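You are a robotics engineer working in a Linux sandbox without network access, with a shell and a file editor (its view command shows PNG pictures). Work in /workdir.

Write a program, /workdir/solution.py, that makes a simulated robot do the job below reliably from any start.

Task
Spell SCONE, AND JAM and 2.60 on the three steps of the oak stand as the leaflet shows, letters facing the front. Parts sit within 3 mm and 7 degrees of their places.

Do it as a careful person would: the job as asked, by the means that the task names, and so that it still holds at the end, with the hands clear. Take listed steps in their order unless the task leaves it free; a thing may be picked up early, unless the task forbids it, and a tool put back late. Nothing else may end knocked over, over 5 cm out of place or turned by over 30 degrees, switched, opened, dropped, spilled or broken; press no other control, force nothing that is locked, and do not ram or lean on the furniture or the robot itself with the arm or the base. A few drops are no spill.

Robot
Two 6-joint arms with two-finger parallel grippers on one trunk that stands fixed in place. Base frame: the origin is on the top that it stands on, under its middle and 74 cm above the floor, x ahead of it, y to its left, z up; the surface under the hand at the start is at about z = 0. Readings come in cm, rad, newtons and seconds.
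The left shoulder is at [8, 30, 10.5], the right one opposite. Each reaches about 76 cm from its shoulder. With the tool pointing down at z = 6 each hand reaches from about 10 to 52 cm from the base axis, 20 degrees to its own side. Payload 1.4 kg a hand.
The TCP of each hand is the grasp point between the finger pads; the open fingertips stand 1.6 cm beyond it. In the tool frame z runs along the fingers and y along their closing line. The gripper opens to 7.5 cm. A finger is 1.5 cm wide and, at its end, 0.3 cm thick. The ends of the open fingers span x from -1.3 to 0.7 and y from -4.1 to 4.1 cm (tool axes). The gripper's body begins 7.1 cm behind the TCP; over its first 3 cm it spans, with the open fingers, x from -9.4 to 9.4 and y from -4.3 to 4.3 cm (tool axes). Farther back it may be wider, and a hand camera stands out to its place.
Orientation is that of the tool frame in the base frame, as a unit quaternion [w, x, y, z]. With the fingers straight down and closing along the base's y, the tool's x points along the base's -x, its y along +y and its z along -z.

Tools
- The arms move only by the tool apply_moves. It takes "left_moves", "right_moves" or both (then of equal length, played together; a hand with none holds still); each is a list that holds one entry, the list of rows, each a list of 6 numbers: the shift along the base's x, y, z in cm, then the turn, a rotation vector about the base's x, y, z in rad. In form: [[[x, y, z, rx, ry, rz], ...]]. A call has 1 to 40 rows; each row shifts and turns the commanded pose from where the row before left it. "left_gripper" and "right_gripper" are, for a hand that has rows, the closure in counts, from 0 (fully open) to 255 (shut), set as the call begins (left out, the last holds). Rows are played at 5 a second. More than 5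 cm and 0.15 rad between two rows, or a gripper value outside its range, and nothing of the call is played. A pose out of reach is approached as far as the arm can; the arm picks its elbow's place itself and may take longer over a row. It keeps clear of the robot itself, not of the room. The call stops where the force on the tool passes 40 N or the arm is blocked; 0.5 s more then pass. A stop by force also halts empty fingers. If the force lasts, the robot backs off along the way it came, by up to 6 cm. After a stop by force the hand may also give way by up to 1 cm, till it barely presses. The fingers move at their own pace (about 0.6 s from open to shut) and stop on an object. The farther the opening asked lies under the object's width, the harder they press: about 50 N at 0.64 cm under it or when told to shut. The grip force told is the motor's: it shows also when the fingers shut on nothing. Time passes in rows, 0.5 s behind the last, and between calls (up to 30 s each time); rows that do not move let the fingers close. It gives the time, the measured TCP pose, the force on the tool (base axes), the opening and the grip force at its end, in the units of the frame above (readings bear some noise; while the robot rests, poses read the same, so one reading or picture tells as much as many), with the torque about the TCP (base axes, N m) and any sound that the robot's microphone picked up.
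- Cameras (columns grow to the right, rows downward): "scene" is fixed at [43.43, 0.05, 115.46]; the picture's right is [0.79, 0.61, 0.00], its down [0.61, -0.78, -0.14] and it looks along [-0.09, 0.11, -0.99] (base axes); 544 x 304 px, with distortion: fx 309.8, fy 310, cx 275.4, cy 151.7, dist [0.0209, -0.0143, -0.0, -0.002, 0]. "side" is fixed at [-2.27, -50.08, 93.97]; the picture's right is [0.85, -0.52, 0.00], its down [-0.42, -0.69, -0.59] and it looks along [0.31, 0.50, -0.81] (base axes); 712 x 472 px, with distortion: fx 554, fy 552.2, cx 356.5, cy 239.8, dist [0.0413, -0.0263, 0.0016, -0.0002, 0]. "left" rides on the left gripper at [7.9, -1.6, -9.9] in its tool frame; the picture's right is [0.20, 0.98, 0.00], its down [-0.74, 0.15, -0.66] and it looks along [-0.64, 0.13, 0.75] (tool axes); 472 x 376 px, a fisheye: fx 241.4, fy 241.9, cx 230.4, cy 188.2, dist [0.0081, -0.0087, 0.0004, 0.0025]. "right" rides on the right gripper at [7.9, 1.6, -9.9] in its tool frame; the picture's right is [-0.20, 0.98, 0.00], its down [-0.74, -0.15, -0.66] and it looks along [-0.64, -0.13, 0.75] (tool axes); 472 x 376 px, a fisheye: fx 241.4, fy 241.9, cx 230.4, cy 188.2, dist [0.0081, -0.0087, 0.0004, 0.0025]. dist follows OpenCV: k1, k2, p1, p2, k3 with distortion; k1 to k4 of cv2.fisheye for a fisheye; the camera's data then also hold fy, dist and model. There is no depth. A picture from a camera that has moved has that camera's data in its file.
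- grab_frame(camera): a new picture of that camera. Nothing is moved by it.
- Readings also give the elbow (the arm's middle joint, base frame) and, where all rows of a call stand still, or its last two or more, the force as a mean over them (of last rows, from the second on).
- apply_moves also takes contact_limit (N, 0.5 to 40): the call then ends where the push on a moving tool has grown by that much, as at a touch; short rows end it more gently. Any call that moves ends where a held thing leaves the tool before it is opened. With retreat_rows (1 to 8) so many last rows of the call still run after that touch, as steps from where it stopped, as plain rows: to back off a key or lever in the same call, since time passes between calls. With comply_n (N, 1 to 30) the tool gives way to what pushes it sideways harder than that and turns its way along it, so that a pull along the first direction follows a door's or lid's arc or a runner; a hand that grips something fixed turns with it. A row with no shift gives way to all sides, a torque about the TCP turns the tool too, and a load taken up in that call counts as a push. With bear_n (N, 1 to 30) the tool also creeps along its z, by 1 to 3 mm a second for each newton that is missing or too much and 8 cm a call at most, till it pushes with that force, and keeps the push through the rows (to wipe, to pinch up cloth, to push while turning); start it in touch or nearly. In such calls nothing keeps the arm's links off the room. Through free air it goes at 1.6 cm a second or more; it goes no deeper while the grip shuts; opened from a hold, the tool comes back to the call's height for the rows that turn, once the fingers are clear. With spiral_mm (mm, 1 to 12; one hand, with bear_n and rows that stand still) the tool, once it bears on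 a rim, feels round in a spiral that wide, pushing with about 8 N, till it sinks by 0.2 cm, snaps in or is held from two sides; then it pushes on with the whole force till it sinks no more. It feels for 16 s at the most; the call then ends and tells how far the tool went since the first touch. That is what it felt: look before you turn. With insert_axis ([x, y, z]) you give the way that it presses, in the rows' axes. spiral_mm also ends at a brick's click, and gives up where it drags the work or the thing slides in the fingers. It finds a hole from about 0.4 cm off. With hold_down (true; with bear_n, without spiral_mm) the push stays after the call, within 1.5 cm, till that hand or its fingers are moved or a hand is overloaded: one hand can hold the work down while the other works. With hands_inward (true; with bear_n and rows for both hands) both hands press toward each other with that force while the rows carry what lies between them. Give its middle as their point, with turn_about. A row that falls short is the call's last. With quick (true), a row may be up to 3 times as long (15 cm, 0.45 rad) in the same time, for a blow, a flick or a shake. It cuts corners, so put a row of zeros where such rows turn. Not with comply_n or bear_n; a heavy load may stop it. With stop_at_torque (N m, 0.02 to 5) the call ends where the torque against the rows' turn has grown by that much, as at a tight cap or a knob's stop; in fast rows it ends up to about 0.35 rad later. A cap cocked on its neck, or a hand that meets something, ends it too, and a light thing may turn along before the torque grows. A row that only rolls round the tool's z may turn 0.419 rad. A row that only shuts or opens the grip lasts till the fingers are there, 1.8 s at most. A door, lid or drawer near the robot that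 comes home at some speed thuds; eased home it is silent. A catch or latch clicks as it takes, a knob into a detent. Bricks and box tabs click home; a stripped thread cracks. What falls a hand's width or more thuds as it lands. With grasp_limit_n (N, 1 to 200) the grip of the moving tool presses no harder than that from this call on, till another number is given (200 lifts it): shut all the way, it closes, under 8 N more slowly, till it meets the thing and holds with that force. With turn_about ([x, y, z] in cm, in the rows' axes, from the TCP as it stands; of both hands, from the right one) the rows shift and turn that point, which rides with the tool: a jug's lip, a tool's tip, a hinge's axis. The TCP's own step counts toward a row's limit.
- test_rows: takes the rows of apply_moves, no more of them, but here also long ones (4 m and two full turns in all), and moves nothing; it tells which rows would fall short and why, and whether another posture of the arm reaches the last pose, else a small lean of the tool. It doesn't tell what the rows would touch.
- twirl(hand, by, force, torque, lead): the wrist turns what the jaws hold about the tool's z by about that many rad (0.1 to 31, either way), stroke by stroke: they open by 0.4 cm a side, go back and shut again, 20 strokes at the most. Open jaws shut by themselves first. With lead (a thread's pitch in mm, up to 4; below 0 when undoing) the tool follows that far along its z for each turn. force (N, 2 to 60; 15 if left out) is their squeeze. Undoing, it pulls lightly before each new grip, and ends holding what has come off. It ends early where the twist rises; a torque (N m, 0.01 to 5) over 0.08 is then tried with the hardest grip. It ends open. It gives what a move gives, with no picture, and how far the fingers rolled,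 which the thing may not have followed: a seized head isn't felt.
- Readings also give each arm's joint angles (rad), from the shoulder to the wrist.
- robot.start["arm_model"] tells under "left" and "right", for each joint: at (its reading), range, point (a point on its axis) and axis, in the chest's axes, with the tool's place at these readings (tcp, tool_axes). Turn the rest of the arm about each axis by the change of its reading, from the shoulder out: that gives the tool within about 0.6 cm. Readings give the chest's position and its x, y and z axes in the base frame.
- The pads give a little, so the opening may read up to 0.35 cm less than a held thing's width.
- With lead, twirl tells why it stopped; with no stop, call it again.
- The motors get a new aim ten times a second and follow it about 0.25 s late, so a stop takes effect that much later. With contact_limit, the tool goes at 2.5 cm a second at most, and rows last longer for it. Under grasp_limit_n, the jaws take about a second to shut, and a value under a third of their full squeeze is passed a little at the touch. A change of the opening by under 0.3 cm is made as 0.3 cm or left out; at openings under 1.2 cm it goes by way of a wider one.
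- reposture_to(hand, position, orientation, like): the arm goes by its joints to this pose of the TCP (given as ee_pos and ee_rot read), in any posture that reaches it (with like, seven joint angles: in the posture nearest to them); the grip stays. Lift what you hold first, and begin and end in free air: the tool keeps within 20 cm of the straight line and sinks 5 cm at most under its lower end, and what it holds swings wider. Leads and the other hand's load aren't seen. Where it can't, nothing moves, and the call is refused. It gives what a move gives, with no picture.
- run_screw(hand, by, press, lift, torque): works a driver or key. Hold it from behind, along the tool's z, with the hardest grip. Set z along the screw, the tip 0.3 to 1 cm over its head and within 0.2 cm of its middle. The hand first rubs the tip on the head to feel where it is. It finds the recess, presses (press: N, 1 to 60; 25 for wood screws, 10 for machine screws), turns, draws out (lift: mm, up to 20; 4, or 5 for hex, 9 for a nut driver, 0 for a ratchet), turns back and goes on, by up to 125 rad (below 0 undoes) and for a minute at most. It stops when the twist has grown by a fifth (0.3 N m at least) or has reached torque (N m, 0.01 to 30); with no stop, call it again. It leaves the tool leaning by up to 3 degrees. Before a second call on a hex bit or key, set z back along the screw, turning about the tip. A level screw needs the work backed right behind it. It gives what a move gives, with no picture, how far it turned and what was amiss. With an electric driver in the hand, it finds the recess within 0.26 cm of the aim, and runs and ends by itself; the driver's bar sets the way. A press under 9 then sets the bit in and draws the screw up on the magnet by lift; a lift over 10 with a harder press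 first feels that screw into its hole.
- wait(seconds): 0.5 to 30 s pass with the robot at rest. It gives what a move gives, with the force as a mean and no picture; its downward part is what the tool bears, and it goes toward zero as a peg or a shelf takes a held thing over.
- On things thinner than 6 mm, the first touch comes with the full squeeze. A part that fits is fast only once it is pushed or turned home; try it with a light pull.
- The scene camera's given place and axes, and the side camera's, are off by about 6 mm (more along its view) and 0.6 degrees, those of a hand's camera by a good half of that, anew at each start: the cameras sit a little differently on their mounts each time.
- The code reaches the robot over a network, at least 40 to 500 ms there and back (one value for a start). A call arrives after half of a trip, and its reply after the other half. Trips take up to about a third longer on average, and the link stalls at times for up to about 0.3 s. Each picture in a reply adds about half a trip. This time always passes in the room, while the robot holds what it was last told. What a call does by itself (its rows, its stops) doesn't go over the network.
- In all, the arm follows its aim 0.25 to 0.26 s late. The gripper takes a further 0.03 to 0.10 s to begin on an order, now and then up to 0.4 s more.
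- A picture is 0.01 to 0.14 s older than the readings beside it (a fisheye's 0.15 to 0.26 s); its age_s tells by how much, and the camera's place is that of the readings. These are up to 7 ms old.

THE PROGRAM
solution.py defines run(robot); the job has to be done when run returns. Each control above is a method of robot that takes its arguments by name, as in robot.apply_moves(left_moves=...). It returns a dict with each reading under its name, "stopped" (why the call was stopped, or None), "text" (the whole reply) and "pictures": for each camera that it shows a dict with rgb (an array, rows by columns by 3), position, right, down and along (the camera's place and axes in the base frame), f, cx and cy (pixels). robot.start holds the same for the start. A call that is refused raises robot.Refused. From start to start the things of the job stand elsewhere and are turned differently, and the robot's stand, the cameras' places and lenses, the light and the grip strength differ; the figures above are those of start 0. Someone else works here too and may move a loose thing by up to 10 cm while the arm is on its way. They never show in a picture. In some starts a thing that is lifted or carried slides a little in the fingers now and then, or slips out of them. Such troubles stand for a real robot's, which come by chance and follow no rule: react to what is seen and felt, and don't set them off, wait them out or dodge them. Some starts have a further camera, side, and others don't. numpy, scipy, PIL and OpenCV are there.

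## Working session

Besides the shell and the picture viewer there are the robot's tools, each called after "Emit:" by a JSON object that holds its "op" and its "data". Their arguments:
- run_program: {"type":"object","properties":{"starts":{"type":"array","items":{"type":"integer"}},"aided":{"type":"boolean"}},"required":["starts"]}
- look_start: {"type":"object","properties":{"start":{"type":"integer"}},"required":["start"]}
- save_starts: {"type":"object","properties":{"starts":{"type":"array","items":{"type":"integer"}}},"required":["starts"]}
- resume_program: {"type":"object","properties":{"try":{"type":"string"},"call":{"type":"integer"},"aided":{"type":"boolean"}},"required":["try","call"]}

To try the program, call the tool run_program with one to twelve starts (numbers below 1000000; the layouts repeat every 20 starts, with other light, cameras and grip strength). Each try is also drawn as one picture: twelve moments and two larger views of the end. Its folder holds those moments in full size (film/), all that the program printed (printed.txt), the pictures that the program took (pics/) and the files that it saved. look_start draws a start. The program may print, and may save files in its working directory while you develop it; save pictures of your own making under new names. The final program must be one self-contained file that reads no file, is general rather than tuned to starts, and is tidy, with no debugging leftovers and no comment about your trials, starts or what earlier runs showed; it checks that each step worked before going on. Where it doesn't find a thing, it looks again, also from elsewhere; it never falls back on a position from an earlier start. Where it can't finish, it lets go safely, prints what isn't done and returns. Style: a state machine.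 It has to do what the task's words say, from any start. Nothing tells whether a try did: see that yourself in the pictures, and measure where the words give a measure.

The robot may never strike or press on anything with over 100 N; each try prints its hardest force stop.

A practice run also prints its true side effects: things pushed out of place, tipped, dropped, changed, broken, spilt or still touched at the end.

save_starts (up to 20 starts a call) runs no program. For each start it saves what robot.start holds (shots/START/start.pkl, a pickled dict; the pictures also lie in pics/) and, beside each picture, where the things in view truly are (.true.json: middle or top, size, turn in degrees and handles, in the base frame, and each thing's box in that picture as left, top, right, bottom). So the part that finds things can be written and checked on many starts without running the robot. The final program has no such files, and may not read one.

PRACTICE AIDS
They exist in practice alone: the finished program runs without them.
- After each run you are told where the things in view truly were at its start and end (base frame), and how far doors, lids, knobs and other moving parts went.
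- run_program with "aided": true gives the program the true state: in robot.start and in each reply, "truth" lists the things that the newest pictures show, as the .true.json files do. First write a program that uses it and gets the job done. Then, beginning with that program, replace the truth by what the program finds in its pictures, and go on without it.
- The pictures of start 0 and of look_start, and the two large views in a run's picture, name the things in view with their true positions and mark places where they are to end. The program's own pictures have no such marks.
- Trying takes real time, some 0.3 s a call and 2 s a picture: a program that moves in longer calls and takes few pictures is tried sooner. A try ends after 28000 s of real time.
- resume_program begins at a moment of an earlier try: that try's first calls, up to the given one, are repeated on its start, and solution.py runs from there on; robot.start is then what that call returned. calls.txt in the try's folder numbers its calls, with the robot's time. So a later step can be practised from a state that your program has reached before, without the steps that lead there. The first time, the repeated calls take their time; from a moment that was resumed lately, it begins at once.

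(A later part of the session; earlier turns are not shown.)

```bash
cd /workdir && cat src/c_vision.py src/d_world.py; cut -c1-110 src/c_wglyphs.py | grep -v '^    "[A-Za-z0-9+/=]*"$' 
```

```text
# --------------------------------------------------------------------------------------- vision

EDGE_NOISE = 0.6    # px
NUDGES = 1e-4 * np.vstack([np.zeros(6), np.eye(6)])


def spread(*deviations):
    return np.diag(np.square(deviations))


class Fit(namedtuple("Fit", "twist noise support count")):
    """The twist that lays a wire on a picture's edges, and how many samples then lie on one."""

    @property
    def share(self):
        return self.support / (self.count + 10)

    def beats(self, other):
        return self.share > 0.3 and self.support > 1.15 * other.support + 1


class Picture:
    def __init__(self, data):
        self.lens = data
        self.fisheye = data.get("model") == "fisheye"
        self.focal = np.array([data["f"], data.get("fy", data["f"])])
        self.centre = np.array([data["cx"], data["cy"]])
        self.dist = np.r_[data.get("dist", []), np.zeros(5)]
        self.pose = shift(*data["position"])
        axes = np.stack([data["right"], data["down"], data["along"]], 1)
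        self.pose[:3, :3] = Rotation.from_matrix(axes).as_matrix()
        self.placed = False     # whether its pose has been checked against what it shows
        self.image = cv2.GaussianBlur(np.asarray(data["rgb"], np.float32), (0, 0), 0.6)

    @property
    def eye(self):
        return self.pose[:3, 3]

    def pixels(self, points):
        x, y, z = np.moveaxis(apply(inverse(self.pose), points), -1, 0)
        k = self.dist
        if self.fisheye:
            r = np.hypot(x, y) + 1e-12
            angle = np.arctan2(r, z)
            scale = angle / r * np.polyval([k[3], k[2], k[1], k[0], 1], np.minimum(angle, 1.5) ** 2)
            u, v = x * scale, y * scale
        else:
            x, y = x / np.maximum(z, 1e-3), y / np.maximum(z, 1e-3)
            r2 = np.minimum(x * x + y * y, 2.0)
            scale = np.polyval([k[4], k[1], k[0], 1], r2)
            u = x * scale + 2 * k[2] * x * y + k[3] * (r2 + 2 * x * x)
            v = y * scale + 2 * k[3] * x * y + k[2] * (r2 + 2 * y * y)
        return np.stack([u, v], -1) * self.focal + self.centre

    def rays(self):
        """The direction of each of a fisheye's pixels, row by row."""
        flat = (np.indices(self.image.shape[:2])[::-1].reshape(2, -1).T - self.centre) / self.focal
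        angles = np.linspace(0, 1.5, 200)
        angle = np.interp(np.hypot(*flat.T), angles * np.polyval([*self.dist[3::-1], 1], angles ** 2),
                          angles)
        return np.c_[np.sin(angle)[:, None] * unit(flat), np.cos(angle)] @ self.pose[:3, :3].T

    def shows(self, pixels):
        size = np.array(self.image.shape[1::-1])
        inside = ((pixels > 3) & (pixels < size - 4)).all(-1)
        if self.fisheye:
            inside &= np.linalg.norm((pixels - self.centre) / self.focal, axis=-1) < 1.0
        return inside

    def sample(self, pixels, layer=None):
        """The image (or a layer of its size) at a table of pixels."""
        pixels = np.clip(pixels, -1e4, 1e4).astype(np.float32)
        return cv2.remap(self.image if layer is None else layer, pixels[..., 0], pixels[..., 1],
                         cv2.INTER_CUBIC, borderMode=cv2.BORDER_REPLICATE)

    def visible(self, wire, solids):
        wire = wire[self.shows(self.pixels(wire[:, 0]))]
        return wire[in_sight(wire[:, 0], self.eye, solids)]

    def find_edges(self, wire, reach):
        """For each sample: its pixel, its normal, the way to the best edge and that edge's weight."""
        at = self.pixels(wire[:, 0])
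        along = unit(self.pixels(wire[:, 0] + 0.02 * wire[:, 1]) - at)
        normal = along[:, ::-1] * (-1, 1)
        dark = np.sign(((self.pixels(wire[:, 0] + 0.02 * wire[:, 2]) - at) * normal).sum(1))
        dark = (dark * wire[:, 2].any(1))[:, None]
        ways = np.arange(-reach - 1, reach + 1.01, 0.5)
        across = at[:, None] + ways[:, None] * normal[:, None]
        profile = sum(self.sample(across + s * along[:, None]) for s in (-1.5, 0, 1.5)) / 3
        change = profile[:, 2:] - profile[:, :-2]
        slope = np.where(dark, -dark * change.sum(2) / 3 ** 0.5, np.linalg.norm(change, axis=2))
        before, here, after = slope[:, :-2], slope[:, 1:-1], slope[:, 2:]
        ways = ways[2:-2]
        contrast = here / (profile[:, 2:-2].mean(2) + 40) * ((here >= before) & (here > after))
        merit = np.minimum(contrast, 0.25) * np.exp(-(ways / reach) ** 2)
        best = np.arange(len(at)), merit.argmax(1)
        bend = np.minimum(before[best] - 2 * here[best] + after[best], -1e-6)
        way = ways[best[1]] + np.clip(0.25 * (before[best] - after[best]) / bend, -0.5, 0.5)
        return at, normal, way, np.clip((contrast[best] - 0.04) / 0.12, 0, 1) * self.shows(at)

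    def fit(self, wire, frame, covariance, reaches, start):
        """Move a wire onto the edges by a twist in `frame` that has the given prior covariance."""
        local, x, prior = moved(wire, inverse(frame)), np.array(start, float), inverse(covariance)
        for reach in reaches:
            _, normal, way, weight = self.find_edges(moved(local, frame @ twist(x)), reach)
            across = (self.pixels(apply(frame @ twist(x + NUDGES), local[:, 0])) * normal).sum(2)
            jacobian, step = (across[1:] - across[0]).T / NUDGES.max(), np.zeros(6)
            for _ in range(4):
                trust = weight / (1 + ((way - jacobian @ step) / (0.3 * reach)) ** 2) ** 1.5
                pull = jacobian.T * trust / EDGE_NOISE ** 2
                step = np.linalg.solve(pull @ jacobian + prior, pull @ way - prior @ x)
            x += step
        support = weight @ np.exp(-0.5 * ((way - jacobian @ step) / 0.7) ** 2)
        noise = inverse(pull @ jacobian + 1e-3 * np.eye(6))
        return Fit(x, noise, support - 0.25 * x @ prior @ x, len(wire))

    def match(self, wire, frame, covariance, tries=1, reach=6, repeats=()):
        """The best fit of the wire from random guesses, and from beside the best of their fits."""
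        if len(wire) < 8:
            return Fit(np.zeros(6), np.eye(6), 0.0, len(wire))
        sparse, fits = wire[::1 + len(wire) // 450], []
        narrowing = np.round(np.geomspace(reach, 2, 5) * 2) / 2

        def attempt(guess):
            fits.append(self.fit(sparse, frame, covariance, narrowing, guess))
            fits.sort(key=lambda fit: -fit.support)

        attempt(np.zeros(6))
        for guess in RANDOM.multivariate_normal(np.zeros(6), covariance, tries - 1):
            roaming = len(fits) < 3 + tries / 4
            attempt(guess if roaming else fits[RANDOM.integers(3)].twist + 0.45 * guess)
        for way in repeats:
            attempt(fits[0].twist + np.r_[0, 0, 0, way])
        # Rivals that fit almost as well add to the doubt.
        ways = np.array([fit.twist - fits[0].twist for fit in fits])
        odds = np.exp([(fit.support - fits[0].support) / (1 + len(sparse) / 70) for fit in fits])
        best = self.fit(wire, frame, covariance, (2, 1.5, 1.5), fits[0].twist)
        return best._replace(noise=best.noise + ways.T * odds @ ways / odds.sum())

    def colour_layer(self, name):
        """From -1 to 1: how much each pixel looks like the oak stand or like the green board."""
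        red, green, blue = np.moveaxis(cv2.GaussianBlur(self.image, (0, 0), 0.8) + 4, -1, 0)
        table = self.pixels(list(itertools.product(range(0, 70, 3), range(-54, 55, 3), [0])))
        bright = green / np.percentile(self.sample(table[None], green)[0, self.shows(table)], 80)
        dark = np.clip((0.8 - bright) / 0.08, -1, 1)
        redness = (red - green) / (red + green)
        if name == "stand":
            return np.minimum(np.clip((redness - 0.035) / 0.03, -1, 1), dark)
        wooden = np.minimum(-dark, np.clip((0.87 - blue / green) / 0.05, -1, 1))
        return np.clip(-redness / 0.025, 0, 1) * (dark > 0) - np.maximum(wooden, 0)


def colour_probes(name):
    """Points that have a thing's colour and points that don't, in its own frame."""
    half = np.array([STAND_HALF, STAND_BACK]) if name == "stand" else MAT[:2]
    grid = np.array(list(itertools.product(np.linspace(-1, 1, 13), np.linspace(-1, 1, 7))))
    inner, outer = grid * (half - 1.2), grid[np.abs(grid).max(1) == 1] * (half + 2.0)
    off = np.c_[outer, np.zeros(len(outer))]
    if name == "stand":
        on = np.c_[inner, [max(z for front, z in STEPS if front < y) for y in inner[:, 1]]]
        on = np.vstack([on] + [[(x, y, z) for x in np.linspace(-13, 13, 7)] for y, z in
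                               [(STEPS[3][0], 13), (STAND_BACK, 4), (STAND_BACK, 11),
                                (STAND_BACK, 18)]])
    else:
        on = [(s * x, y, MAT[2]) for s in (-1, 1) for x in (17.5, 22, 27, 32, 37, 40.7)
              for y in (-13, -8.5, -4.2, 0, 4.2, 8.5, 13) if abs(x - 29) > 9 or y % 8.5]
        off = np.vstack([off, [(x + d, y, RACK_TOP) for x, y in RACKS
                               for d in (-8.7, -3.1, 3.1, 8.7)]])
    return np.vstack([on, off]), np.r_[np.full(len(on), 1 / len(on)),
                                       np.full(len(off), -0.7 / len(off))]


def colour_guesses(picture, name, count):
    """The poses on the table that best match a thing's colours."""
    points, weights = colour_probes(name)
    places = np.array(list(itertools.product(np.arange(15, 56, 1.2), np.arange(-27, 28, 1.2),
                                             [FOOT_HEIGHT[name]])))
    yaws = np.arange(-180, 180, 7.5) if name == "stand" else np.arange(-126, -53, 2.5)
    layer, guesses = picture.colour_layer(name), []
    for yaw in yaws * DEGREE:
        middle = planar(35, 0, yaw, FOOT_HEIGHT[name])
        seen = in_sight(apply(middle, points), picture.eye, [Boxes(SOLIDS[name], middle)])
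        pixels = picture.pixels(places[:, None] + apply(turn("z", yaw), points[seen]))
        scores = (picture.sample(pixels, layer) * picture.shows(pixels)) @ weights[seen]
        x, y, z = places[scores.argmax()]
        guesses.append((scores.max(), planar(x, y, yaw, z)))
    return [pose for _, pose in sorted(guesses, key=lambda guess: -guess[0])[:count]]


def locate(picture, name, in_the_way):
    """The pose of the stand or the board, wherever it is, and the share of its edges found."""
    tilt, reach = (0.025, 9) if picture.fisheye else (0.006, 4)
    doubt = spread(tilt, tilt, 0.05, 1.2, 1.2, 50 * tilt)

    def refine(poses, tries):
        found = []
        for pose in poses:
            wire = picture.visible(moved(WIRES[name], pose), [Boxes(SOLIDS[name], pose), *in_the_way])
            fit = picture.match(wire, pose, doubt, tries, reach)
            pose = pose @ twist(fit.twist)
            found.append((planar(*pose[:2, 3], heading(pose), FOOT_HEIGHT[name]),
                          fit.support / (fit.count + 60)))
        return sorted(found, key=lambda result: -result[1])

    guesses = colour_guesses(picture, name, 10 if name == "stand" else 4)
    guesses += [pose @ turn("z", np.pi) for pose in guesses[:3] if name == "stand"]
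    best = refine([pose for pose, _ in refine(guesses, 4)[:3]], 8)[0]
    rivals = refine([best[0] @ shift(*way) for way in REPEATS[name]], 4)
    return max(best, *refine([best[0], rivals[0][0]], 4), key=lambda result: result[1])


def find_furniture(picture, in_the_way):
    """The poses of the board and the stand in a picture; None for one that isn't made out."""
    stand, stand_share = locate(picture, "stand", in_the_way)
    board, board_share = locate(picture, "board", [Boxes(STAND_BOXES, stand), *in_the_way])
    note("coarse", stand_share, board_share)  # dbg
    return board if board_share > 0.4 else None, stand if stand_share > 0.48 else None


# ---------------------------------------------------------------------------------------- world

Tile = namedtuple("Tile", "glyph turned")       # turned: it faces its owner's back
Stop = namedtuple("Stop", "place turned")
GOOD_SHARE, SURE_SHARE = 0.42, 0.62     # of a thing's edges found in a picture


class World:
    """Where the tiles are, and a Kalman filter over what the pictures tell of all else.

    Its state holds each arm's lasting joint errors, a passing share of them that fades as the arm
    moves on, the board's place on the table and the stand's place on the board.
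    """

    LASTING = {1: slice(0, 6), -1: slice(6, 12)}
    PASSING = {1: slice(12, 18), -1: slice(18, 24)}
    PLACE = {"board": slice(24, 27), "stand": slice(27, 30)}
    PASSING_ERROR = 0.006
    JOLT = spread(*[0.008] * 24, *[0.7, 0.7, 0.015] * 2)    # what a knock or a false match may do

    def __init__(self):
        self.state = np.zeros(30)
        self.covariance = spread(*[0.03] * 12, *[self.PASSING_ERROR] * 12, *[1.0] * 6)
        self.state[self.PLACE["board"]] = 36, 0, -np.pi / 2     # straight ahead, until it is found
        self.last_joints = {1: np.zeros(6), -1: np.zeros(6)}
        self.tiles = {slot: Tile(None, False) for slot in RACK_SLOTS}   # by slot or spot
        self.hazards = []   # boxes in which a tile that has gone astray may be
        self.found = set()

    def put(self, name, pose, distance, angle):
        """Start a thing's place afresh, with so much doubt."""
        part = self.PLACE[name]
        pose = pose if name == "board" else inverse(self.frame("board")) @ pose
        self.found.add(name)
        self.state[part] = *pose[:2, 3], heading(pose)
        self.covariance[part] = self.covariance[:, part] = 0
        self.covariance[part, part] = spread(distance, distance, angle)

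    def frame(self, name, state=None):
        state = self.state if state is None else state
        board = planar(*state[self.PLACE["board"]])
        return board if name == "board" else board @ planar(*state[self.PLACE[name]], MAT[2])

    def joint_error(self, side, state=None):
        state = self.state if state is None else state
        return state[self.LASTING[side]] + state[self.PASSING[side]]

    def seat(self, place, turned=False):
        """The pose of a tile in a slot or at a spot."""
        return self.frame(place.owner) @ place.pose @ turn("z", np.pi * turned)

    def over(self, stop, height, lean=0.0):
        """The pose of a tile whose foot is so high over a slot's mouth, leaning about that."""
        return (self.seat(*stop) @ shift(z=SLOT_DEPTH[stop.place.owner]) @ turn("x", lean)
                @ shift(z=height))

    def clutter(self, without=None):
        """The tiles, the leaflet and the robot's own feet."""
        solids = [Boxes(ROBOT_BODY), Boxes(LEAFLET_BOX, self.frame("board") @ LEAFLET_ON_BOARD)]
        places = [place for place in self.tiles if place != without]
        solids += [Boxes(TILE_BOX, self.seat(place)) for place in places if isinstance(place, Spot)]
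        for name in SOLIDS:
            tiles = [TILE_BOX + place[1:] for place in places
                     if isinstance(place, Slot) and place.owner == name]
            solids += [Boxes(tiles, self.frame(name))] if tiles else []
        return solids

    def solids(self, without=None):
        furniture = [Boxes(SOLIDS[name], self.frame(name)) for name in SOLIDS if name in self.found]
        return furniture + self.clutter(without)

    def obstacles(self, without):
        """What the arms keep clear of: the known things, and the room that unknown ones may take."""
        unknown = [] if "stand" in self.found else [Boxes(STAND_ROOM, self.frame("board"))]
        return self.solids(without) + self.hazards + unknown

    def ground(self):
        """Points all over the table and what stands on it, where a loose tile could be."""
        grid = apply(self.frame("board"), list(itertools.product(range(-54, 55, 3), range(-33, 25, 3), [0])))
        sky = np.array([35.0, 0.0, 1000.0])
        depth = np.min([solid.depth(sky, grid - sky) for solid in self.solids()], 0).clip(max=1)
        points = sky + (grid - sky) * depth[:, None] + 0.6 * UP
        return points[distance_to(self.clutter(), points[None])[0] > 0.7]

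    def wire(self, name):
        tiles = [moved(FINE_TILE_WIRE if isinstance(place, Spot) else TILE_WIRE, place.pose)
                 for place in self.tiles if place.owner == name == "board"]
        return moved(np.vstack([WIRES[name], *tiles]), self.frame(name))

    def note_motion(self, side, joints):
        """Let an arm's passing error fade by the way it has gone since its last picture."""
        keep = np.ones(30)
        keep[self.PASSING[side]] = np.exp(-0.02 - span(joints, self.last_joints[side]) / 25)
        self.state *= keep
        self.covariance *= np.outer(keep, keep)
        self.covariance += np.diag((1 - keep ** 2) * self.PASSING_ERROR ** 2)
        self.last_joints[side] = joints

    def register(self, picture, camera, name, in_the_way):
        """Learn from a thing's edges in a hand's picture; `camera` gives its pose for a state."""
        picture.pose, expected = camera(self.state), self.frame(name)
        wire = picture.visible(self.wire(name), self.solids() + in_the_way)
        if len(wire) < 40:
            return 0.0
        middle = shift(*np.median(wire[:, 0], 0))

        def seeming_twist(state):
            return untwist(inverse(middle) @ picture.pose @ inverse(camera(state))
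                           @ self.frame(name, state) @ inverse(expected) @ middle)

        def search(covariance):
            doubt = jacobian @ covariance @ jacobian.T + spread(*[3e-4] * 3, *[3e-3] * 3)
            blur = picture.focal[0] * np.trace(doubt[3:, 3:]) ** 0.5 / np.linalg.norm(
                middle[:3, 3] - picture.eye)
            repeats = REPEATS[name] @ expected[:3, :3].T if blur > 12 else ()
            return covariance, doubt, picture.match(
                wire, middle, doubt, int(min(4 + blur ** 2 / 3, 180)), np.clip(blur / 2, 5, 12), repeats)

        _, jacobian = slopes(seeming_twist, self.state)
        covariance, doubt, fit = search(self.covariance)
        if fit.share < SURE_SHARE:
            wider = search(self.covariance + self.JOLT)
            if wider[2].beats(fit) and wider[2].share > GOOD_SHARE + 0.1:
                note(f"   JOLT from {fit.share:.2f}", fit.twist)  # dbg
                if np.trace(doubt) < 1.0 and np.linalg.norm(wider[2].twist[3:]) > 2.0:
                    raise Astray(f"the {name} isn't where it was")
                covariance, doubt, fit = wider
        note(f"   {name} n={fit.count} share={fit.share:.2f} doubt={np.trace(doubt) ** 0.5:.1f}", fit.twist)  # dbg
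        if fit.share >= GOOD_SHARE:
            link = covariance @ jacobian.T
            for _ in range(3):
                self.state += link @ np.linalg.solve(doubt, fit.twist - seeming_twist(self.state))
            noise = fit.noise + spread(*[1e-3] * 3, *[0.02] * 3)
            covariance = covariance - link @ np.linalg.solve(doubt + noise, link.T)
            self.covariance = (covariance + covariance.T) / 2
            picture.pose = camera(self.state)
        return fit.share


# --------------------------------------------------------------------------------------- glyphs

TILE_SET = "AACDEJMNNORST02456"
GLYPHS = "".join(dict.fromkeys(TILE_SET))
FACE = np.array([[(x, -TILE_THICKNESS / 2, z) for x in np.linspace(-1.4, 1.4, 17)]
                 for z in np.linspace(5.2, 1.7, 19)])
# The tiles' typeface: for each glyph, how much ink (0 to 7) there is at the points of FACE.
TYPEFACE = np.frombuffer(zlib.decompress(base64.b64decode("""
eNrNWMmW4yAMtDb4/z8ebYBEJ+np13MYH+KkgrEpVFLJz/P6IML2G2QIVADHHG0IzTmoXTHn5HqFAXUS0inaJDQHjzKJTiEk
k6Hc1ABZ14BNodMO1CE2Clh/DAUJ9IgpBhOPyQh+2BQIaJMEQP4fcl6DyCL6DUlPituhZNg/ekrADlhfXxMIxMyFRNBnGOM8
uq1e/MEWwMaFLmBRZKsHJ+UCxjVCH6QDbRMuYKxLOqCTYruEY2cgKPQH24CSzEi5GCfN9kDX5zsVrLKMIU76k8Qrj+icP8n8
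Od6EoB1QHt0PoRqCzIVT29vY0ANwwA2AbwEcm7d/BeiDTQ9lCLEIaSRPMnpSCzJmRqViJL5a3lxh8HG4wyD1E4WPBaGG4QH0
FnaXBtwjvkbM8y3QdAB2lyH4HrCtox22TyPrI5DhZGefwyJkHUqqiV82RZQR0zh0WTp1R8ufhBwsdn5VAPg/APJiRG4lZNZZ
QEaJZeUKmIwNWDLFFoSRLzUKT8RppkwCI/yCxU9CxsyCi2G9ReQJPa/KIUsUrZTIBkzpEawbsGtwlEsM8NMGNGGdmsMWg2TL
KcAUtgISGTZqh/5dAKNDBZJlSs/s5WYlQ6saloEiOzq9DjBEPfG6qaVEv2tlQ4ta1uqiHCKwpUf0sqIf8eVdFEY51hF754f4
EuTI1p5I71qELTegQzqgeeoCfG0tW+iKC2BsjQoI+mW1nMgF+HbtKmaADQlAgyaydgKwANupE5QKJIMZgxSnGoihZ/hckaFa
Gs+FWO2H7+aRlzy7Esajc4QW1kRvAP0W4G+BdkmUaFdueq2syGl7nPHtgzwZWkERLrUXWzn5i4qsF6j0C73uacbgmn+YdooJ
8lwVxeXI/jwASGVdt5nKHBYrUq1Tug0qeVBVV62kTae7VUcoY8UMgWu8XBMuJ0v0k1JGp9qFDebg7Gt8rqiDp9TgTdyHigxW
gUq5BU9DxSjjdI97EnukFrmM4kPHCEUChVNOocX1Mt9CN9IMe5jnjZiOLIw2ZWqIFyv7OWj7wme7mrVTYR2XL8woRO6uxll8
E4ZvhIzM3dVYupmzuBpl2H629Y6dgA7w3AD8EoAfACcdTqwB48Cq1v5xgOTFFbILsmnbGayFeLcnbyyNZVC6erFRWrzstJqQ
scnUlf2U2rAB+CHADcB7BL6eA0u6SDkHiZ6DON1i7062MZQ7CnF76071WwpROxy+m9liWW2jzStw0bWOL/EQKa7IB0X6Wr01
uI0w1l1J1bYBNLr2saZK8AkGl1t4Z+q5w9b+QNQOd9a2RD1cYG6kPfIwROyA9euu4DxCzCcSET5U5KenQhPUGHK9VOjNxrgA
mhcwrv7GMvrV8AjWDsa2AesI64g8N66qP71nmnPVuWhES9Y2/ZElT4uoI0FzNItCY97uYuZm4GlYxIfh8dZkLyB4vWOI03tf
COwNzdlOylxIJez82SvAWBtrBXpWQ2MEob/aaWWekpLSimtfTrOkVHesJcfq4p4W3NFUFT2EkEeVum6Vc5TpMRo809E6vHhm
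gxesMosw1eyYwdhW9KWgtFzo/rXlQu8DpNZbNGJ728XnmtAonnt6dKhdrU7J3n4drfPMNwClrLmnm9C6vWIN4i4lH/hzlBYv
OinKt2wQ3topTFMDqfYhp422dzeSLd5600X56gb+AOC8KnA=
""")), np.uint8).reshape(len(GLYPHS), -1)


def pattern(ink):
    return unit(ink - ink.mean(-1, keepdims=True))


def glyph_scores(picture, pose, solids):
    """How well each glyph matches the face of a tile at this pose; None if it can't be seen."""
    probes = apply(pose, FACE[::3, ::4].reshape(-1, 3))
    pixels = picture.pixels(probes)
    facing = unit(picture.eye - probes.mean(0)) @ -pose[:3, 1]
    if facing < 0.25 or not (picture.shows(pixels) & in_sight(probes, picture.eye, solids)).all():
        return None
    offsets = np.array(list(itertools.product(np.linspace(-0.15, 0.15, 5), [0], (-0.2, 0, 0.2))))
    faces = picture.pixels(apply(pose, FACE.reshape(-1, 3) + offsets[:, None]))
    return (pattern(-picture.sample(faces).mean(2)) @ pattern(TYPEFACE.astype(float)).T).max(0)
```

```bash
cd /workdir && cat src/d_xloose.py src/f_arm.py
```

```text
# ---------------------------------------------------------------------------------- loose tiles

def tile_skin(spacing):
    """Points on a tile's six sides about its middle, and their normals times their areas."""
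    points, normals = [], []
    for axis, sign in itertools.product(range(3), (-1, 1)):
        counts = np.where(np.arange(3) == axis, 1, np.ceil(TILE_SIZE / spacing))
        grid = np.array(list(itertools.product(*[(np.arange(n) + 0.5) / n - 0.5 for n in counts])))
        normal = sign * np.eye(3)[axis]
        points += list((grid + normal / 2) * TILE_SIZE)
        normals += [normal * TILE_SIZE.prod() / TILE_SIZE[axis] / len(grid)] * len(grid)
    return np.array(points), np.array(normals)


COARSE_SKIN, FINE_SKIN = tile_skin(0.8), tile_skin(0.3)
# How a tile can lie: on its foot, its long edges, its face and its back.
RESTING = np.array([np.eye(4), *turn("y", np.radians([90, -90])), *turn("x", np.radians([90, -90]))])
COMPASS = turn("z", np.arange(8) * np.pi / 4)[:, :3, 0]
LEVELS = np.array([0, MAT[2], RACK_TOP, *(MAT[2] + z for _, z in STEPS)])
LOOKALIKES = np.array([np.eye(4), *(turn(axis, np.pi) for axis in "xyz")])


# How a tile stands out from the sides and the tops of table, racks, mat and stand: the weights of
# the differences in brightness, redness and blueness, and what they have to add up to.
CONTRASTS = {(0, True): (-1.5, -6.8, 12.5, 2.3), (1, False): (0.1, 0.9, 14.5, 2.3),
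             (1, True): (3.3, -3.4, 11.2, 2.7), (2, True): (1.2, 17.9, 2.2, 1.9),
             (3, False): (2.6, -4.0, 2.0, 3.8), (3, True): (0.4, -17.5, -5.9, 1.9)}


def local_colour(colours, mask):
    """The colour that a surface has around each pixel, whatever small things lie on it."""
    small, mask = colours[::4, ::4], mask[::4, ::4]
    usual = overall = np.median(small[mask], 0)
    for tolerance in (0.25, 0.15, 0.1):
        weight = (mask * np.exp(-np.square((small - usual)[..., 1:] / tolerance).sum(2)))[..., None]
        sums = cv2.GaussianBlur(np.dstack([weight * (small - overall), weight]), (0, 0), 8)
        usual = overall + sums[..., :3] / (sums[..., 3:] + 1e-3)
    return cv2.resize(usual, colours.shape[1::-1])


class View:
    """A hand's picture, and in it what stands out like a tile but isn't any of the known things."""

    def __init__(self, picture, world, in_the_way):
        self.picture, self.world, self.in_the_way = picture, world, in_the_way
        board, stand = world.frame("board"), world.frame("stand")
        self.on_board = inverse(board) @ picture.pose
        solids = [Boxes(TABLE_BOX, board), Boxes(RACK_BOXES, board), Boxes(MAT_BOX, board),
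                  Boxes(STAND_BOXES, stand), Boxes(SIGN_BOX, stand), *world.clutter(), *in_the_way]
        self.rays, shape = picture.rays(), picture.image.shape[:2]
        depths = np.array([solid.depth(picture.eye, self.rays) for solid in solids])
        self.depth = depths.min(0).reshape(shape).astype(np.float32)
        points = picture.eye + self.depth[..., None] * self.rays.reshape(*shape, 3)
        level = np.abs(points[..., 2:] - LEVELS).min(2) < 0.05
        lit = picture.shows(np.indices(shape).T[..., ::-1].swapaxes(0, 1))
        behind = np.where(lit & (self.depth < 45) & (points[..., 0] > 9),
                          depths.argmin(0).reshape(shape), len(solids))

        colours = np.log(picture.image + 3) @ np.float32([[0, 1, 0], [1, -1, -1], [0, 0, 1]])
        likeness, judged = np.ones(shape, np.float32), np.zeros(shape, bool)
        for (solid, top), (*weights, least) in CONTRASTS.items():
            mask = (behind == solid) & (level == top)
            if mask[::4, ::4].sum() > 10:
                difference = colours - local_colour(colours, mask)
                verdict = np.where(difference[..., 0] < -0.9, 0, difference @ weights - least)
                np.minimum(likeness, verdict.clip(-1), out=likeness,
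                           where=cv2.dilate(np.uint8(mask), np.ones((3, 3))) > 0)
                judged |= mask
        for operation, size in ((cv2.MORPH_OPEN, 3), (cv2.MORPH_CLOSE, 5)):
            likeness = cv2.morphologyEx(likeness * judged, operation, np.ones((size, size)))
        self.likeness = likeness * judged
        # Over bare wood, a tile's upright sides take on the wood's colour.
        for_sides = np.where((behind < 2) & level, self.likeness.clip(-0.1), self.likeness)
        self.layers = cv2.merge([*(cv2.GaussianBlur(layer, (0, 0), 1.5)
                                   for layer in (self.likeness, for_sides)), self.depth])

    def refresh(self):
        """Follow what later pictures have told of the board's place."""
        change = self.world.frame("board") @ self.on_board @ inverse(self.picture.pose)
        self.picture.pose = change @ self.picture.pose
        for solid in self.in_the_way:
            solid.into_frame = solid.into_frame @ inverse(change)

    def sees(self, points):
        """Which of the points are in plain sight and near enough."""
        distance, pixels = np.linalg.norm(points - self.picture.eye, axis=1), self.picture.pixels(points)
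        depth = self.picture.sample(pixels[None], self.depth)[0]
        return self.picture.shows(pixels) & (distance < np.minimum(depth, 38))

    def glyph_scores(self, pose, place):
        return glyph_scores(self.picture, pose, self.world.solids(place) + self.in_the_way)

    def blobs(self):
        """The places of the patches that are large enough to be a tile's."""
        count, labels = cv2.connectedComponents(
            cv2.morphologyEx(np.uint8(self.likeness > 0.1), cv2.MORPH_OPEN, np.ones((5, 5))))
        places = []
        for label in range(1, count):
            inside = np.flatnonzero(labels == label)
            depth = np.percentile(self.depth.flat[inside], 30)
            if len(inside) * (depth / self.picture.focal[0]) ** 2 > 1.5:
                places.append(self.picture.eye + (depth - 0.8) * self.rays[inside].mean(0))
        return places

    def cover(self, middles, skin):
        """For tiles at these poses: how much of their area in sight speaks for them."""
        points, normals = apply(middles, skin[0]), skin[1] @ np.swapaxes(middles[:, :3, :3], 1, 2)
        way = self.picture.eye - points
        distance, pixels = np.linalg.norm(way, axis=2), self.picture.pixels(points)
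        for_tops, for_sides, depth = np.moveaxis(self.picture.sample(pixels, self.layers), -1, 0)
        likeness = for_sides + (for_tops - for_sides) * (2 * unit(normals)[..., 2]).clip(0, 1)
        area = np.maximum((way * normals).sum(2), 0) * 17 ** 2 / distance ** 3
        area *= self.picture.shows(pixels) & (distance < depth + 0.3)
        return (area * likeness).sum(1)


def resting(orientations, x, y, level):
    """The poses of tiles' middles, so turned, whose lowest corners are at that level."""
    middles = np.array(orientations)
    middles[..., 0, 3], middles[..., 1, 3] = x, y
    middles[..., 2, 3] = level + np.abs(middles[..., 2, :3]) @ TILE_SIZE / 2
    return middles


def fit_loose_tile(views, place, solids, flush):
    """The pose of a tile's middle near a place that best fills the views' patches, and its merit.

    With `flush`, the tile lies square on a level top; else it may lean in any way.
    """
    def merits(middles, skin):
        points = apply(middles, np.vstack([COARSE_SKIN[0], TILE_POINTS - TILE_MIDDLE[:3, 3]]))
        gaps = distance_to(solids, points, 2.0)
        halves = (points - middles[:, None, :3, 3]) @ COMPASS.T > 0
        unsupported = np.where(halves, gaps[..., None], 2.0).min(1).max(1)
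        flaws = np.maximum(unsupported - 0.1, 0) - np.minimum(gaps.min(1), 0)
        return sum(view.cover(middles, skin) - 5 * flaws for view in views)

    def jolts(count, size):
        sizes = np.array([0.25, 0.25, 0.25, 0.6, 0.6, 0.6]) * ((0, 0, 1, 1, 1, 0) if flush else 1)
        return twist(size * sizes * RANDOM.normal(size=(count, 6)) * (RANDOM.random((count, 6)) < 0.7))

    count, levels = 4000, LEVELS[(LEVELS > place[2] - 6.5) & (LEVELS < place[2] + 2) | (LEVELS == 0)]
    poses = resting(turn("z", RANDOM.uniform(0, 2 * np.pi, count)) @ jolts(count, 1.5)
                    @ RANDOM.choice(RESTING, count), *RANDOM.normal(place[:2], 1.2, (count, 2)).T,
                    RANDOM.choice(levels, count))
    for size in np.geomspace(1.0, 0.04, 16):
        scores = merits(poses, COARSE_SKIN if size > 0.25 else FINE_SKIN)
        poses = poses[np.argsort(-scores)[:int(5 + 150 * size ** 2)]]
        parents = RANDOM.choice(poses, int(150 + 1500 * size))
        children = jolts(len(parents), size)
        children[:, :3, :3] = children[:, :3, :3] @ parents[:, :3, :3]
        children[:, :3, 3] += parents[:, :3, 3]
        poses = np.vstack([poses, children])
    return poses[0], scores.max()


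def find_tile(views, place, world):
    """The pose of the unknown tile near a place (None if there is none), and the slot it is in."""
    for view in views:
        view.refresh()
    flush, leaning = (fit_loose_tile(views, place, world.solids(), flush) for flush in (True, False))
    options = [(leaning[1], leaning[0], None), (flush[1] / 0.96, flush[0], None)]
    for slot in itertools.chain(RACK_SLOTS, *STEP_SLOTS):
        middle = world.seat(slot) @ TILE_MIDDLE
        if slot not in world.tiles and np.linalg.norm(middle[:3, 3] - place) < 5:
            merit = sum(view.cover(middle[None], FINE_SKIN).item() for view in views)
            options.append((merit / 0.88, middle, slot))
    note("   options", np.array([o[0] for o in options]))  # dbg
    _, middle, slot = max(options, key=lambda option: option[0])
    merit = sum(view.cover(middle[None], FINE_SKIN) for view in views)
    note("   find", merit, slot, middle[:3, 3], middle[2, :3])  # dbg
    return (middle if merit > 2 else None), slot


def read_tile(views, spot, world, likely):
    """The glyph on a loose tile and its true pose; if none is read, None and a face-down pose."""
    poses = world.seat(spot) @ TILE_MIDDLE @ LOOKALIKES @ inverse(TILE_MIDDLE)
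    readings = [(0.75, None, poses[poses[:, 2, 1].argmax()])]
    for view, pose in itertools.product(views, poses):
        view.refresh()
        scores = view.glyph_scores(pose, spot)
        if scores is not None:
            scores[GLYPHS.index(likely)] += 0.08
            readings.append((scores.max(), GLYPHS[scores.argmax()], pose))
    note("   readings", [(round(float(r[0]), 2), r[1]) for r in readings[1:]])  # dbg
    return max(readings, key=lambda reading: reading[0])[1:]


# ------------------------------------------------------------------------------------------ arm

class Setback(Exception):
    """A step that didn't work out."""


class Unreachable(Setback):
    """A pose that the hand can't get to; it hasn't moved."""


class Astray(Setback):
    """The stand or the board isn't where it was."""


class Misfit(Setback):
    """A tile that won't go into its slot."""


TILE_HEAD = shift(z=TILE_HEIGHT - 1.0)
# How far a tile may be from where it is expected: as a rule, and if something has happened to it.
IN_HAND = (spread(0.004, 0.008, 0.005, 0.05, 0.03, 0.05), spread(0.004, 0.01, 0.005, 0.2, 0.03, 0.5),
           spread(0.005, 0.1, 0.005, 0.2, 0.03, 0.5))
IN_PLACE = spread(0.01, 0.005, 0.01, 0.07, 0.07, 0.04), spread(0.05, 0.06, 0.02, 0.25, 0.25, 0.8)
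REST = np.zeros((2, 6))


def on_level(pose):
    """The like for a loose tile at this pose, which may have slid along what it lies on."""
    up, none = np.outer(pose[2, :3], pose[2, :3]), np.zeros((3, 3))
    sliding = np.block([[0.08 ** 2 * up, none], [none, 0.3 ** 2 * (np.eye(3) - up)]])
    return IN_PLACE[0], IN_PLACE[0] + sliding


def nudged(pose, fit):
    return pose @ TILE_HEAD @ twist(fit.twist) @ inverse(TILE_HEAD)


def between_pads(pose):
    """A tile's pose in tool axes once the closing fingers have squared it up and centred it."""
    middle = pose @ TILE_MIDDLE
    across = middle[:3, np.abs(middle[1, :3]).argmax()]
    squared = twist([*np.cross(across * np.sign(across[1]), (0, 1, 0)), 0, 0, 0]) @ middle
    squared[:3, 3] = middle[:3, 3] * (1, 0, 1)
    return squared @ inverse(TILE_MIDDLE)


class Arm:
    def __init__(self, robot, world, name):
        self.robot, self.world, self.name = robot, world, name
        self.side = 1 if name == "left" else -1
        self.other, self.parked = None, False
        self.held = None        # the pose of the tile in the hand, in tool axes
        self.read(robot.start)
        picture = Picture(robot.start["pictures"][name])
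        self.given_mount = inverse(self.read_tool) @ picture.pose
        self.mount = self.given_mount
        self.calibrate_mount(picture)

    def read(self, reply):
        w, x, y, z = reply[f"{self.name}_ee_rot"]
        self.read_tool = shift(*reply[f"{self.name}_ee_pos"])
        self.read_tool[:3, :3] = Rotation.from_quat((x, y, z, w)).as_matrix()
        self.gap = reply[f"{self.name}_finger_gap"]
        self.force = np.array(reply[f"{self.name}_force"], float)

    def calibrate_mount(self, picture):
        """Find how the camera sits on the hand from the fingers' outline."""
        picture.pose = self.given_mount
        fit = picture.match(finger_wire(self.gap), np.eye(4),
                            spread(0.004, 0.004, 0.004, 0.3, 0.25, 0.3), tries=20)
        note(f"{self.name} mount {fit.share:.2f}", fit.twist)  # dbg
        if fit.share > GOOD_SHARE:
            self.mount = inverse(twist(fit.twist)) @ self.given_mount

    @property
    def joints(self):
        return backward(self.side, self.read_tool)

    @property
    def tool(self):
        """Where the tool truly is."""
        return forward(self.side, self.joints + self.world.joint_error(self.side))[0]

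    def space(self, gap=None, loaded=True, without=None):
        return Space(self.world, self.side, self.gap if gap is None else gap,
                     self.held if loaded else None, without, self.other.joints)

    def play(self, rows, gap=None):
        """Play rows and come to rest; the reason why they were cut short, if any."""
        options = {}
        if gap is not None:
            options[f"{self.name}_gripper"] = int(np.interp(gap, (0, 0.83, 1.6, 3.7, FULL_GAP),
                                                            (255, 224, 200, 128, 0)))
        self.parked = False
        self.last_rows = np.reshape(rows, (-1, 6))
        rows = np.vstack([self.last_rows, REST])
        for part in np.array_split(rows, -(-len(rows) // 40)):
            reply = self.robot.apply_moves(**{f"{self.name}_moves": [part.tolist()]}, **options)
            self.read(reply)
            note(f"  > {len(part)} rows t={reply['clock']} gap={self.gap} F={self.force} {options or ''} {reply['stopped'] or ''}", self.tool[:3, 3])  # dbg
            if reply["stopped"]:
                return reply["stopped"]
        return None

    def retrace(self):
        """Take back the last move, and with it the strain of whatever it pressed on."""
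        self.play(-self.last_rows[::-1])

    def rows_through(self, postures):
        tools = [self.read_tool, *forward(self.side, postures)[0]]
        return np.array([step_between(a, b) for a, b in itertools.pairwise(tools)])

    def eased(self, tool):
        """The posture for a pose; at the end of its reach the hand tips a little about its load."""
        pivot = apply(tool, PAD) if self.held is None else (tool @ self.held)[:3, 3]
        tools = np.array([tipped(self.side, tool, pivot, tilt) for tilt in np.arange(0, 0.13, 0.005)])
        postures = backward(self.side, tools) - self.world.joint_error(self.side)
        fine = joint_room(postures) > 0.012
        if not fine.any():
            raise Unreachable("a pose is out of reach")
        if fine.argmax(): note("   eased", fine.argmax() * 0.005)  # dbg
        return postures[fine.argmax()]

    def follow(self, postures, gap=None):
        """Move through the postures, and see that the hand gets to the last of them."""
        stopped = self.play(self.rows_through(postures), gap)
        if stopped:
            raise Setback(f"the hand was stopped: {stopped}")
        note("   arrival", round(row_size(step_between(self.read_tool, forward(self.side, postures[-1])[0])), 2))  # dbg
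        if row_size(step_between(self.read_tool, forward(self.side, postures[-1])[0])) > 3.0:
            raise Setback("the hand has fallen short")

    def glide(self, *tools, pace=0.7):
        """Go straight from one pose to the next."""
        nodes = [self.joints, *map(self.eased, tools)]
        steps = []
        for a, b in itertools.pairwise(nodes):
            size = row_size(step_between(*forward(self.side, [a, b])[0]))
            steps += list(np.linspace(a, b, 2 + int(size / pace))[1:])
        self.follow(steps)

    def travel(self, tool, gap=None):
        """Go to a pose by a path that keeps clear of everything."""
        space = self.space(max(self.gap, gap or 0))
        nodes = space.path(self.joints, self.eased(tool))
        if nodes is None:
            raise Unreachable("there is no free path")
        self.follow(space.paced(nodes), gap)

    def in_the_way(self):
        """What rides along and hides things from the hand's camera."""
        solids = [Boxes(hand_boxes(self.gap), self.tool, 0.12)]
        if self.held is not None:
            solids.append(Boxes(TILE_BOX, self.tool @ self.held, 0.15))
        return solids

    def camera(self, state):
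        error = self.world.joint_error(self.side, state)
        return forward(self.side, self.joints + error)[0] @ self.mount

    def snap(self):
        reply = self.robot.grab_frame(camera=self.name)
        picture = Picture(reply["pictures"][self.name])
        picture.truth = reply.get("truth")  # dbg
        self.read_tool = picture.pose @ inverse(self.given_mount)
        self.world.note_motion(self.side, self.joints)
        picture.pose = self.camera(self.world.state)
        return picture

    def register(self, picture, name):
        return self.world.register(picture, self.camera, name, self.in_the_way()) >= GOOD_SHARE

    def look(self, name):
        """Take a picture and learn from it how the hand lies to the stand or the board."""
        for _ in range(2):
            picture = self.snap()
            found = self.register(picture, name)
            keep(name, picture, self)  # dbg
            if found:
                return picture
            self.play([])
        raise Astray(f"the {name} isn't where it was")

    def glance(self, names=tuple(SOLIDS)):
        """Take a picture and learn from whatever it shows of the stand and the board."""
        picture = self.snap()
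        picture.placed = any([self.register(picture, name) for name in names])
        keep("glance", picture, self, other=self.other.joints)  # dbg
        return picture

    def view(self):
        """Look for loose tiles from here; None if neither the board nor the stand is made out."""
        picture = self.glance()
        arms = Boxes(arm_boxes(-self.side, self.other.joints) + arm_boxes(self.side, self.joints)[:10])
        return View(picture, self.world, [*self.in_the_way(), arms]) if picture.placed else None

    def match_tile(self, picture, pose, doubts, place=None):
        """Fits of a tile that is expected at a pose, with ever wider doubts."""
        solids = [Boxes(TILE_BOX, pose, -0.14), *self.world.solids(place), self.in_the_way()[0]]
        wire = picture.visible(moved(FINE_TILE_WIRE, pose), solids)
        fits = [picture.match(wire, pose @ TILE_HEAD, doubts[0], 2, reach=3),
                *(picture.match(wire, pose @ TILE_HEAD, doubt, 20, reach=5) for doubt in doubts[1:])]
        note(f"   tile n={len(wire)}", *[f"{f.support:.0f}" for f in fits], *[f.twist for f in fits[1:]])  # dbg
        return fits

    def notice_slide(self, picture):
        """Tell whether the tile has slid between the fingers, and note how it sits now."""
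        still, shifted, turned = self.match_tile(picture, self.tool @ self.held, IN_HAND)
        best = shifted if shifted.beats(still) else still
        best = turned if turned.beats(still) and turned.beats(shifted) else best
        if best is not still:
            note("   SLID", best is turned)  # dbg
            self.held = between_pads(nudged(self.held, best))
        return best is not still

    @property
    def gripping(self):
        return self.held is not None and abs(self.gap - width_in(inverse(self.held))) < 0.35

    def grip(self, grip):
        """Shut the fingers on a tile; tell whether they have it."""
        self.play(REST[:1], gap=0)
        self.held = inverse(grip)
        if not self.gripping:
            self.play(REST[:1], gap=max(width_in(grip), self.gap) + LOOSE_PLAY)
            self.held = None
        return self.gripping

    def let_go(self, play):
        """Open the fingers by so much and draw them off the tile."""
        tile, grip, self.held = self.tool @ self.held, inverse(self.held), None
        self.play(REST, gap=width_in(grip) + play)
        return off_tile(tile, grip)

    def rise(self, height):
        """Go straight up, as far as the arm's reach lets it."""
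        for share in (1, 0.6, 0.3):
            with contextlib.suppress(Setback):
                return self.glide(lifted(self.tool, share * height))

    def park(self):
        if self.parked:
            return
        swing = self.side * 60 * DEGREE
        self.travel(planar(*arm_foot(self.side)[:2], swing, 22.0) @ shift(x=26.0)
                    @ turn("y", -20 * DEGREE) @ DOWN)
        self.parked = True
```

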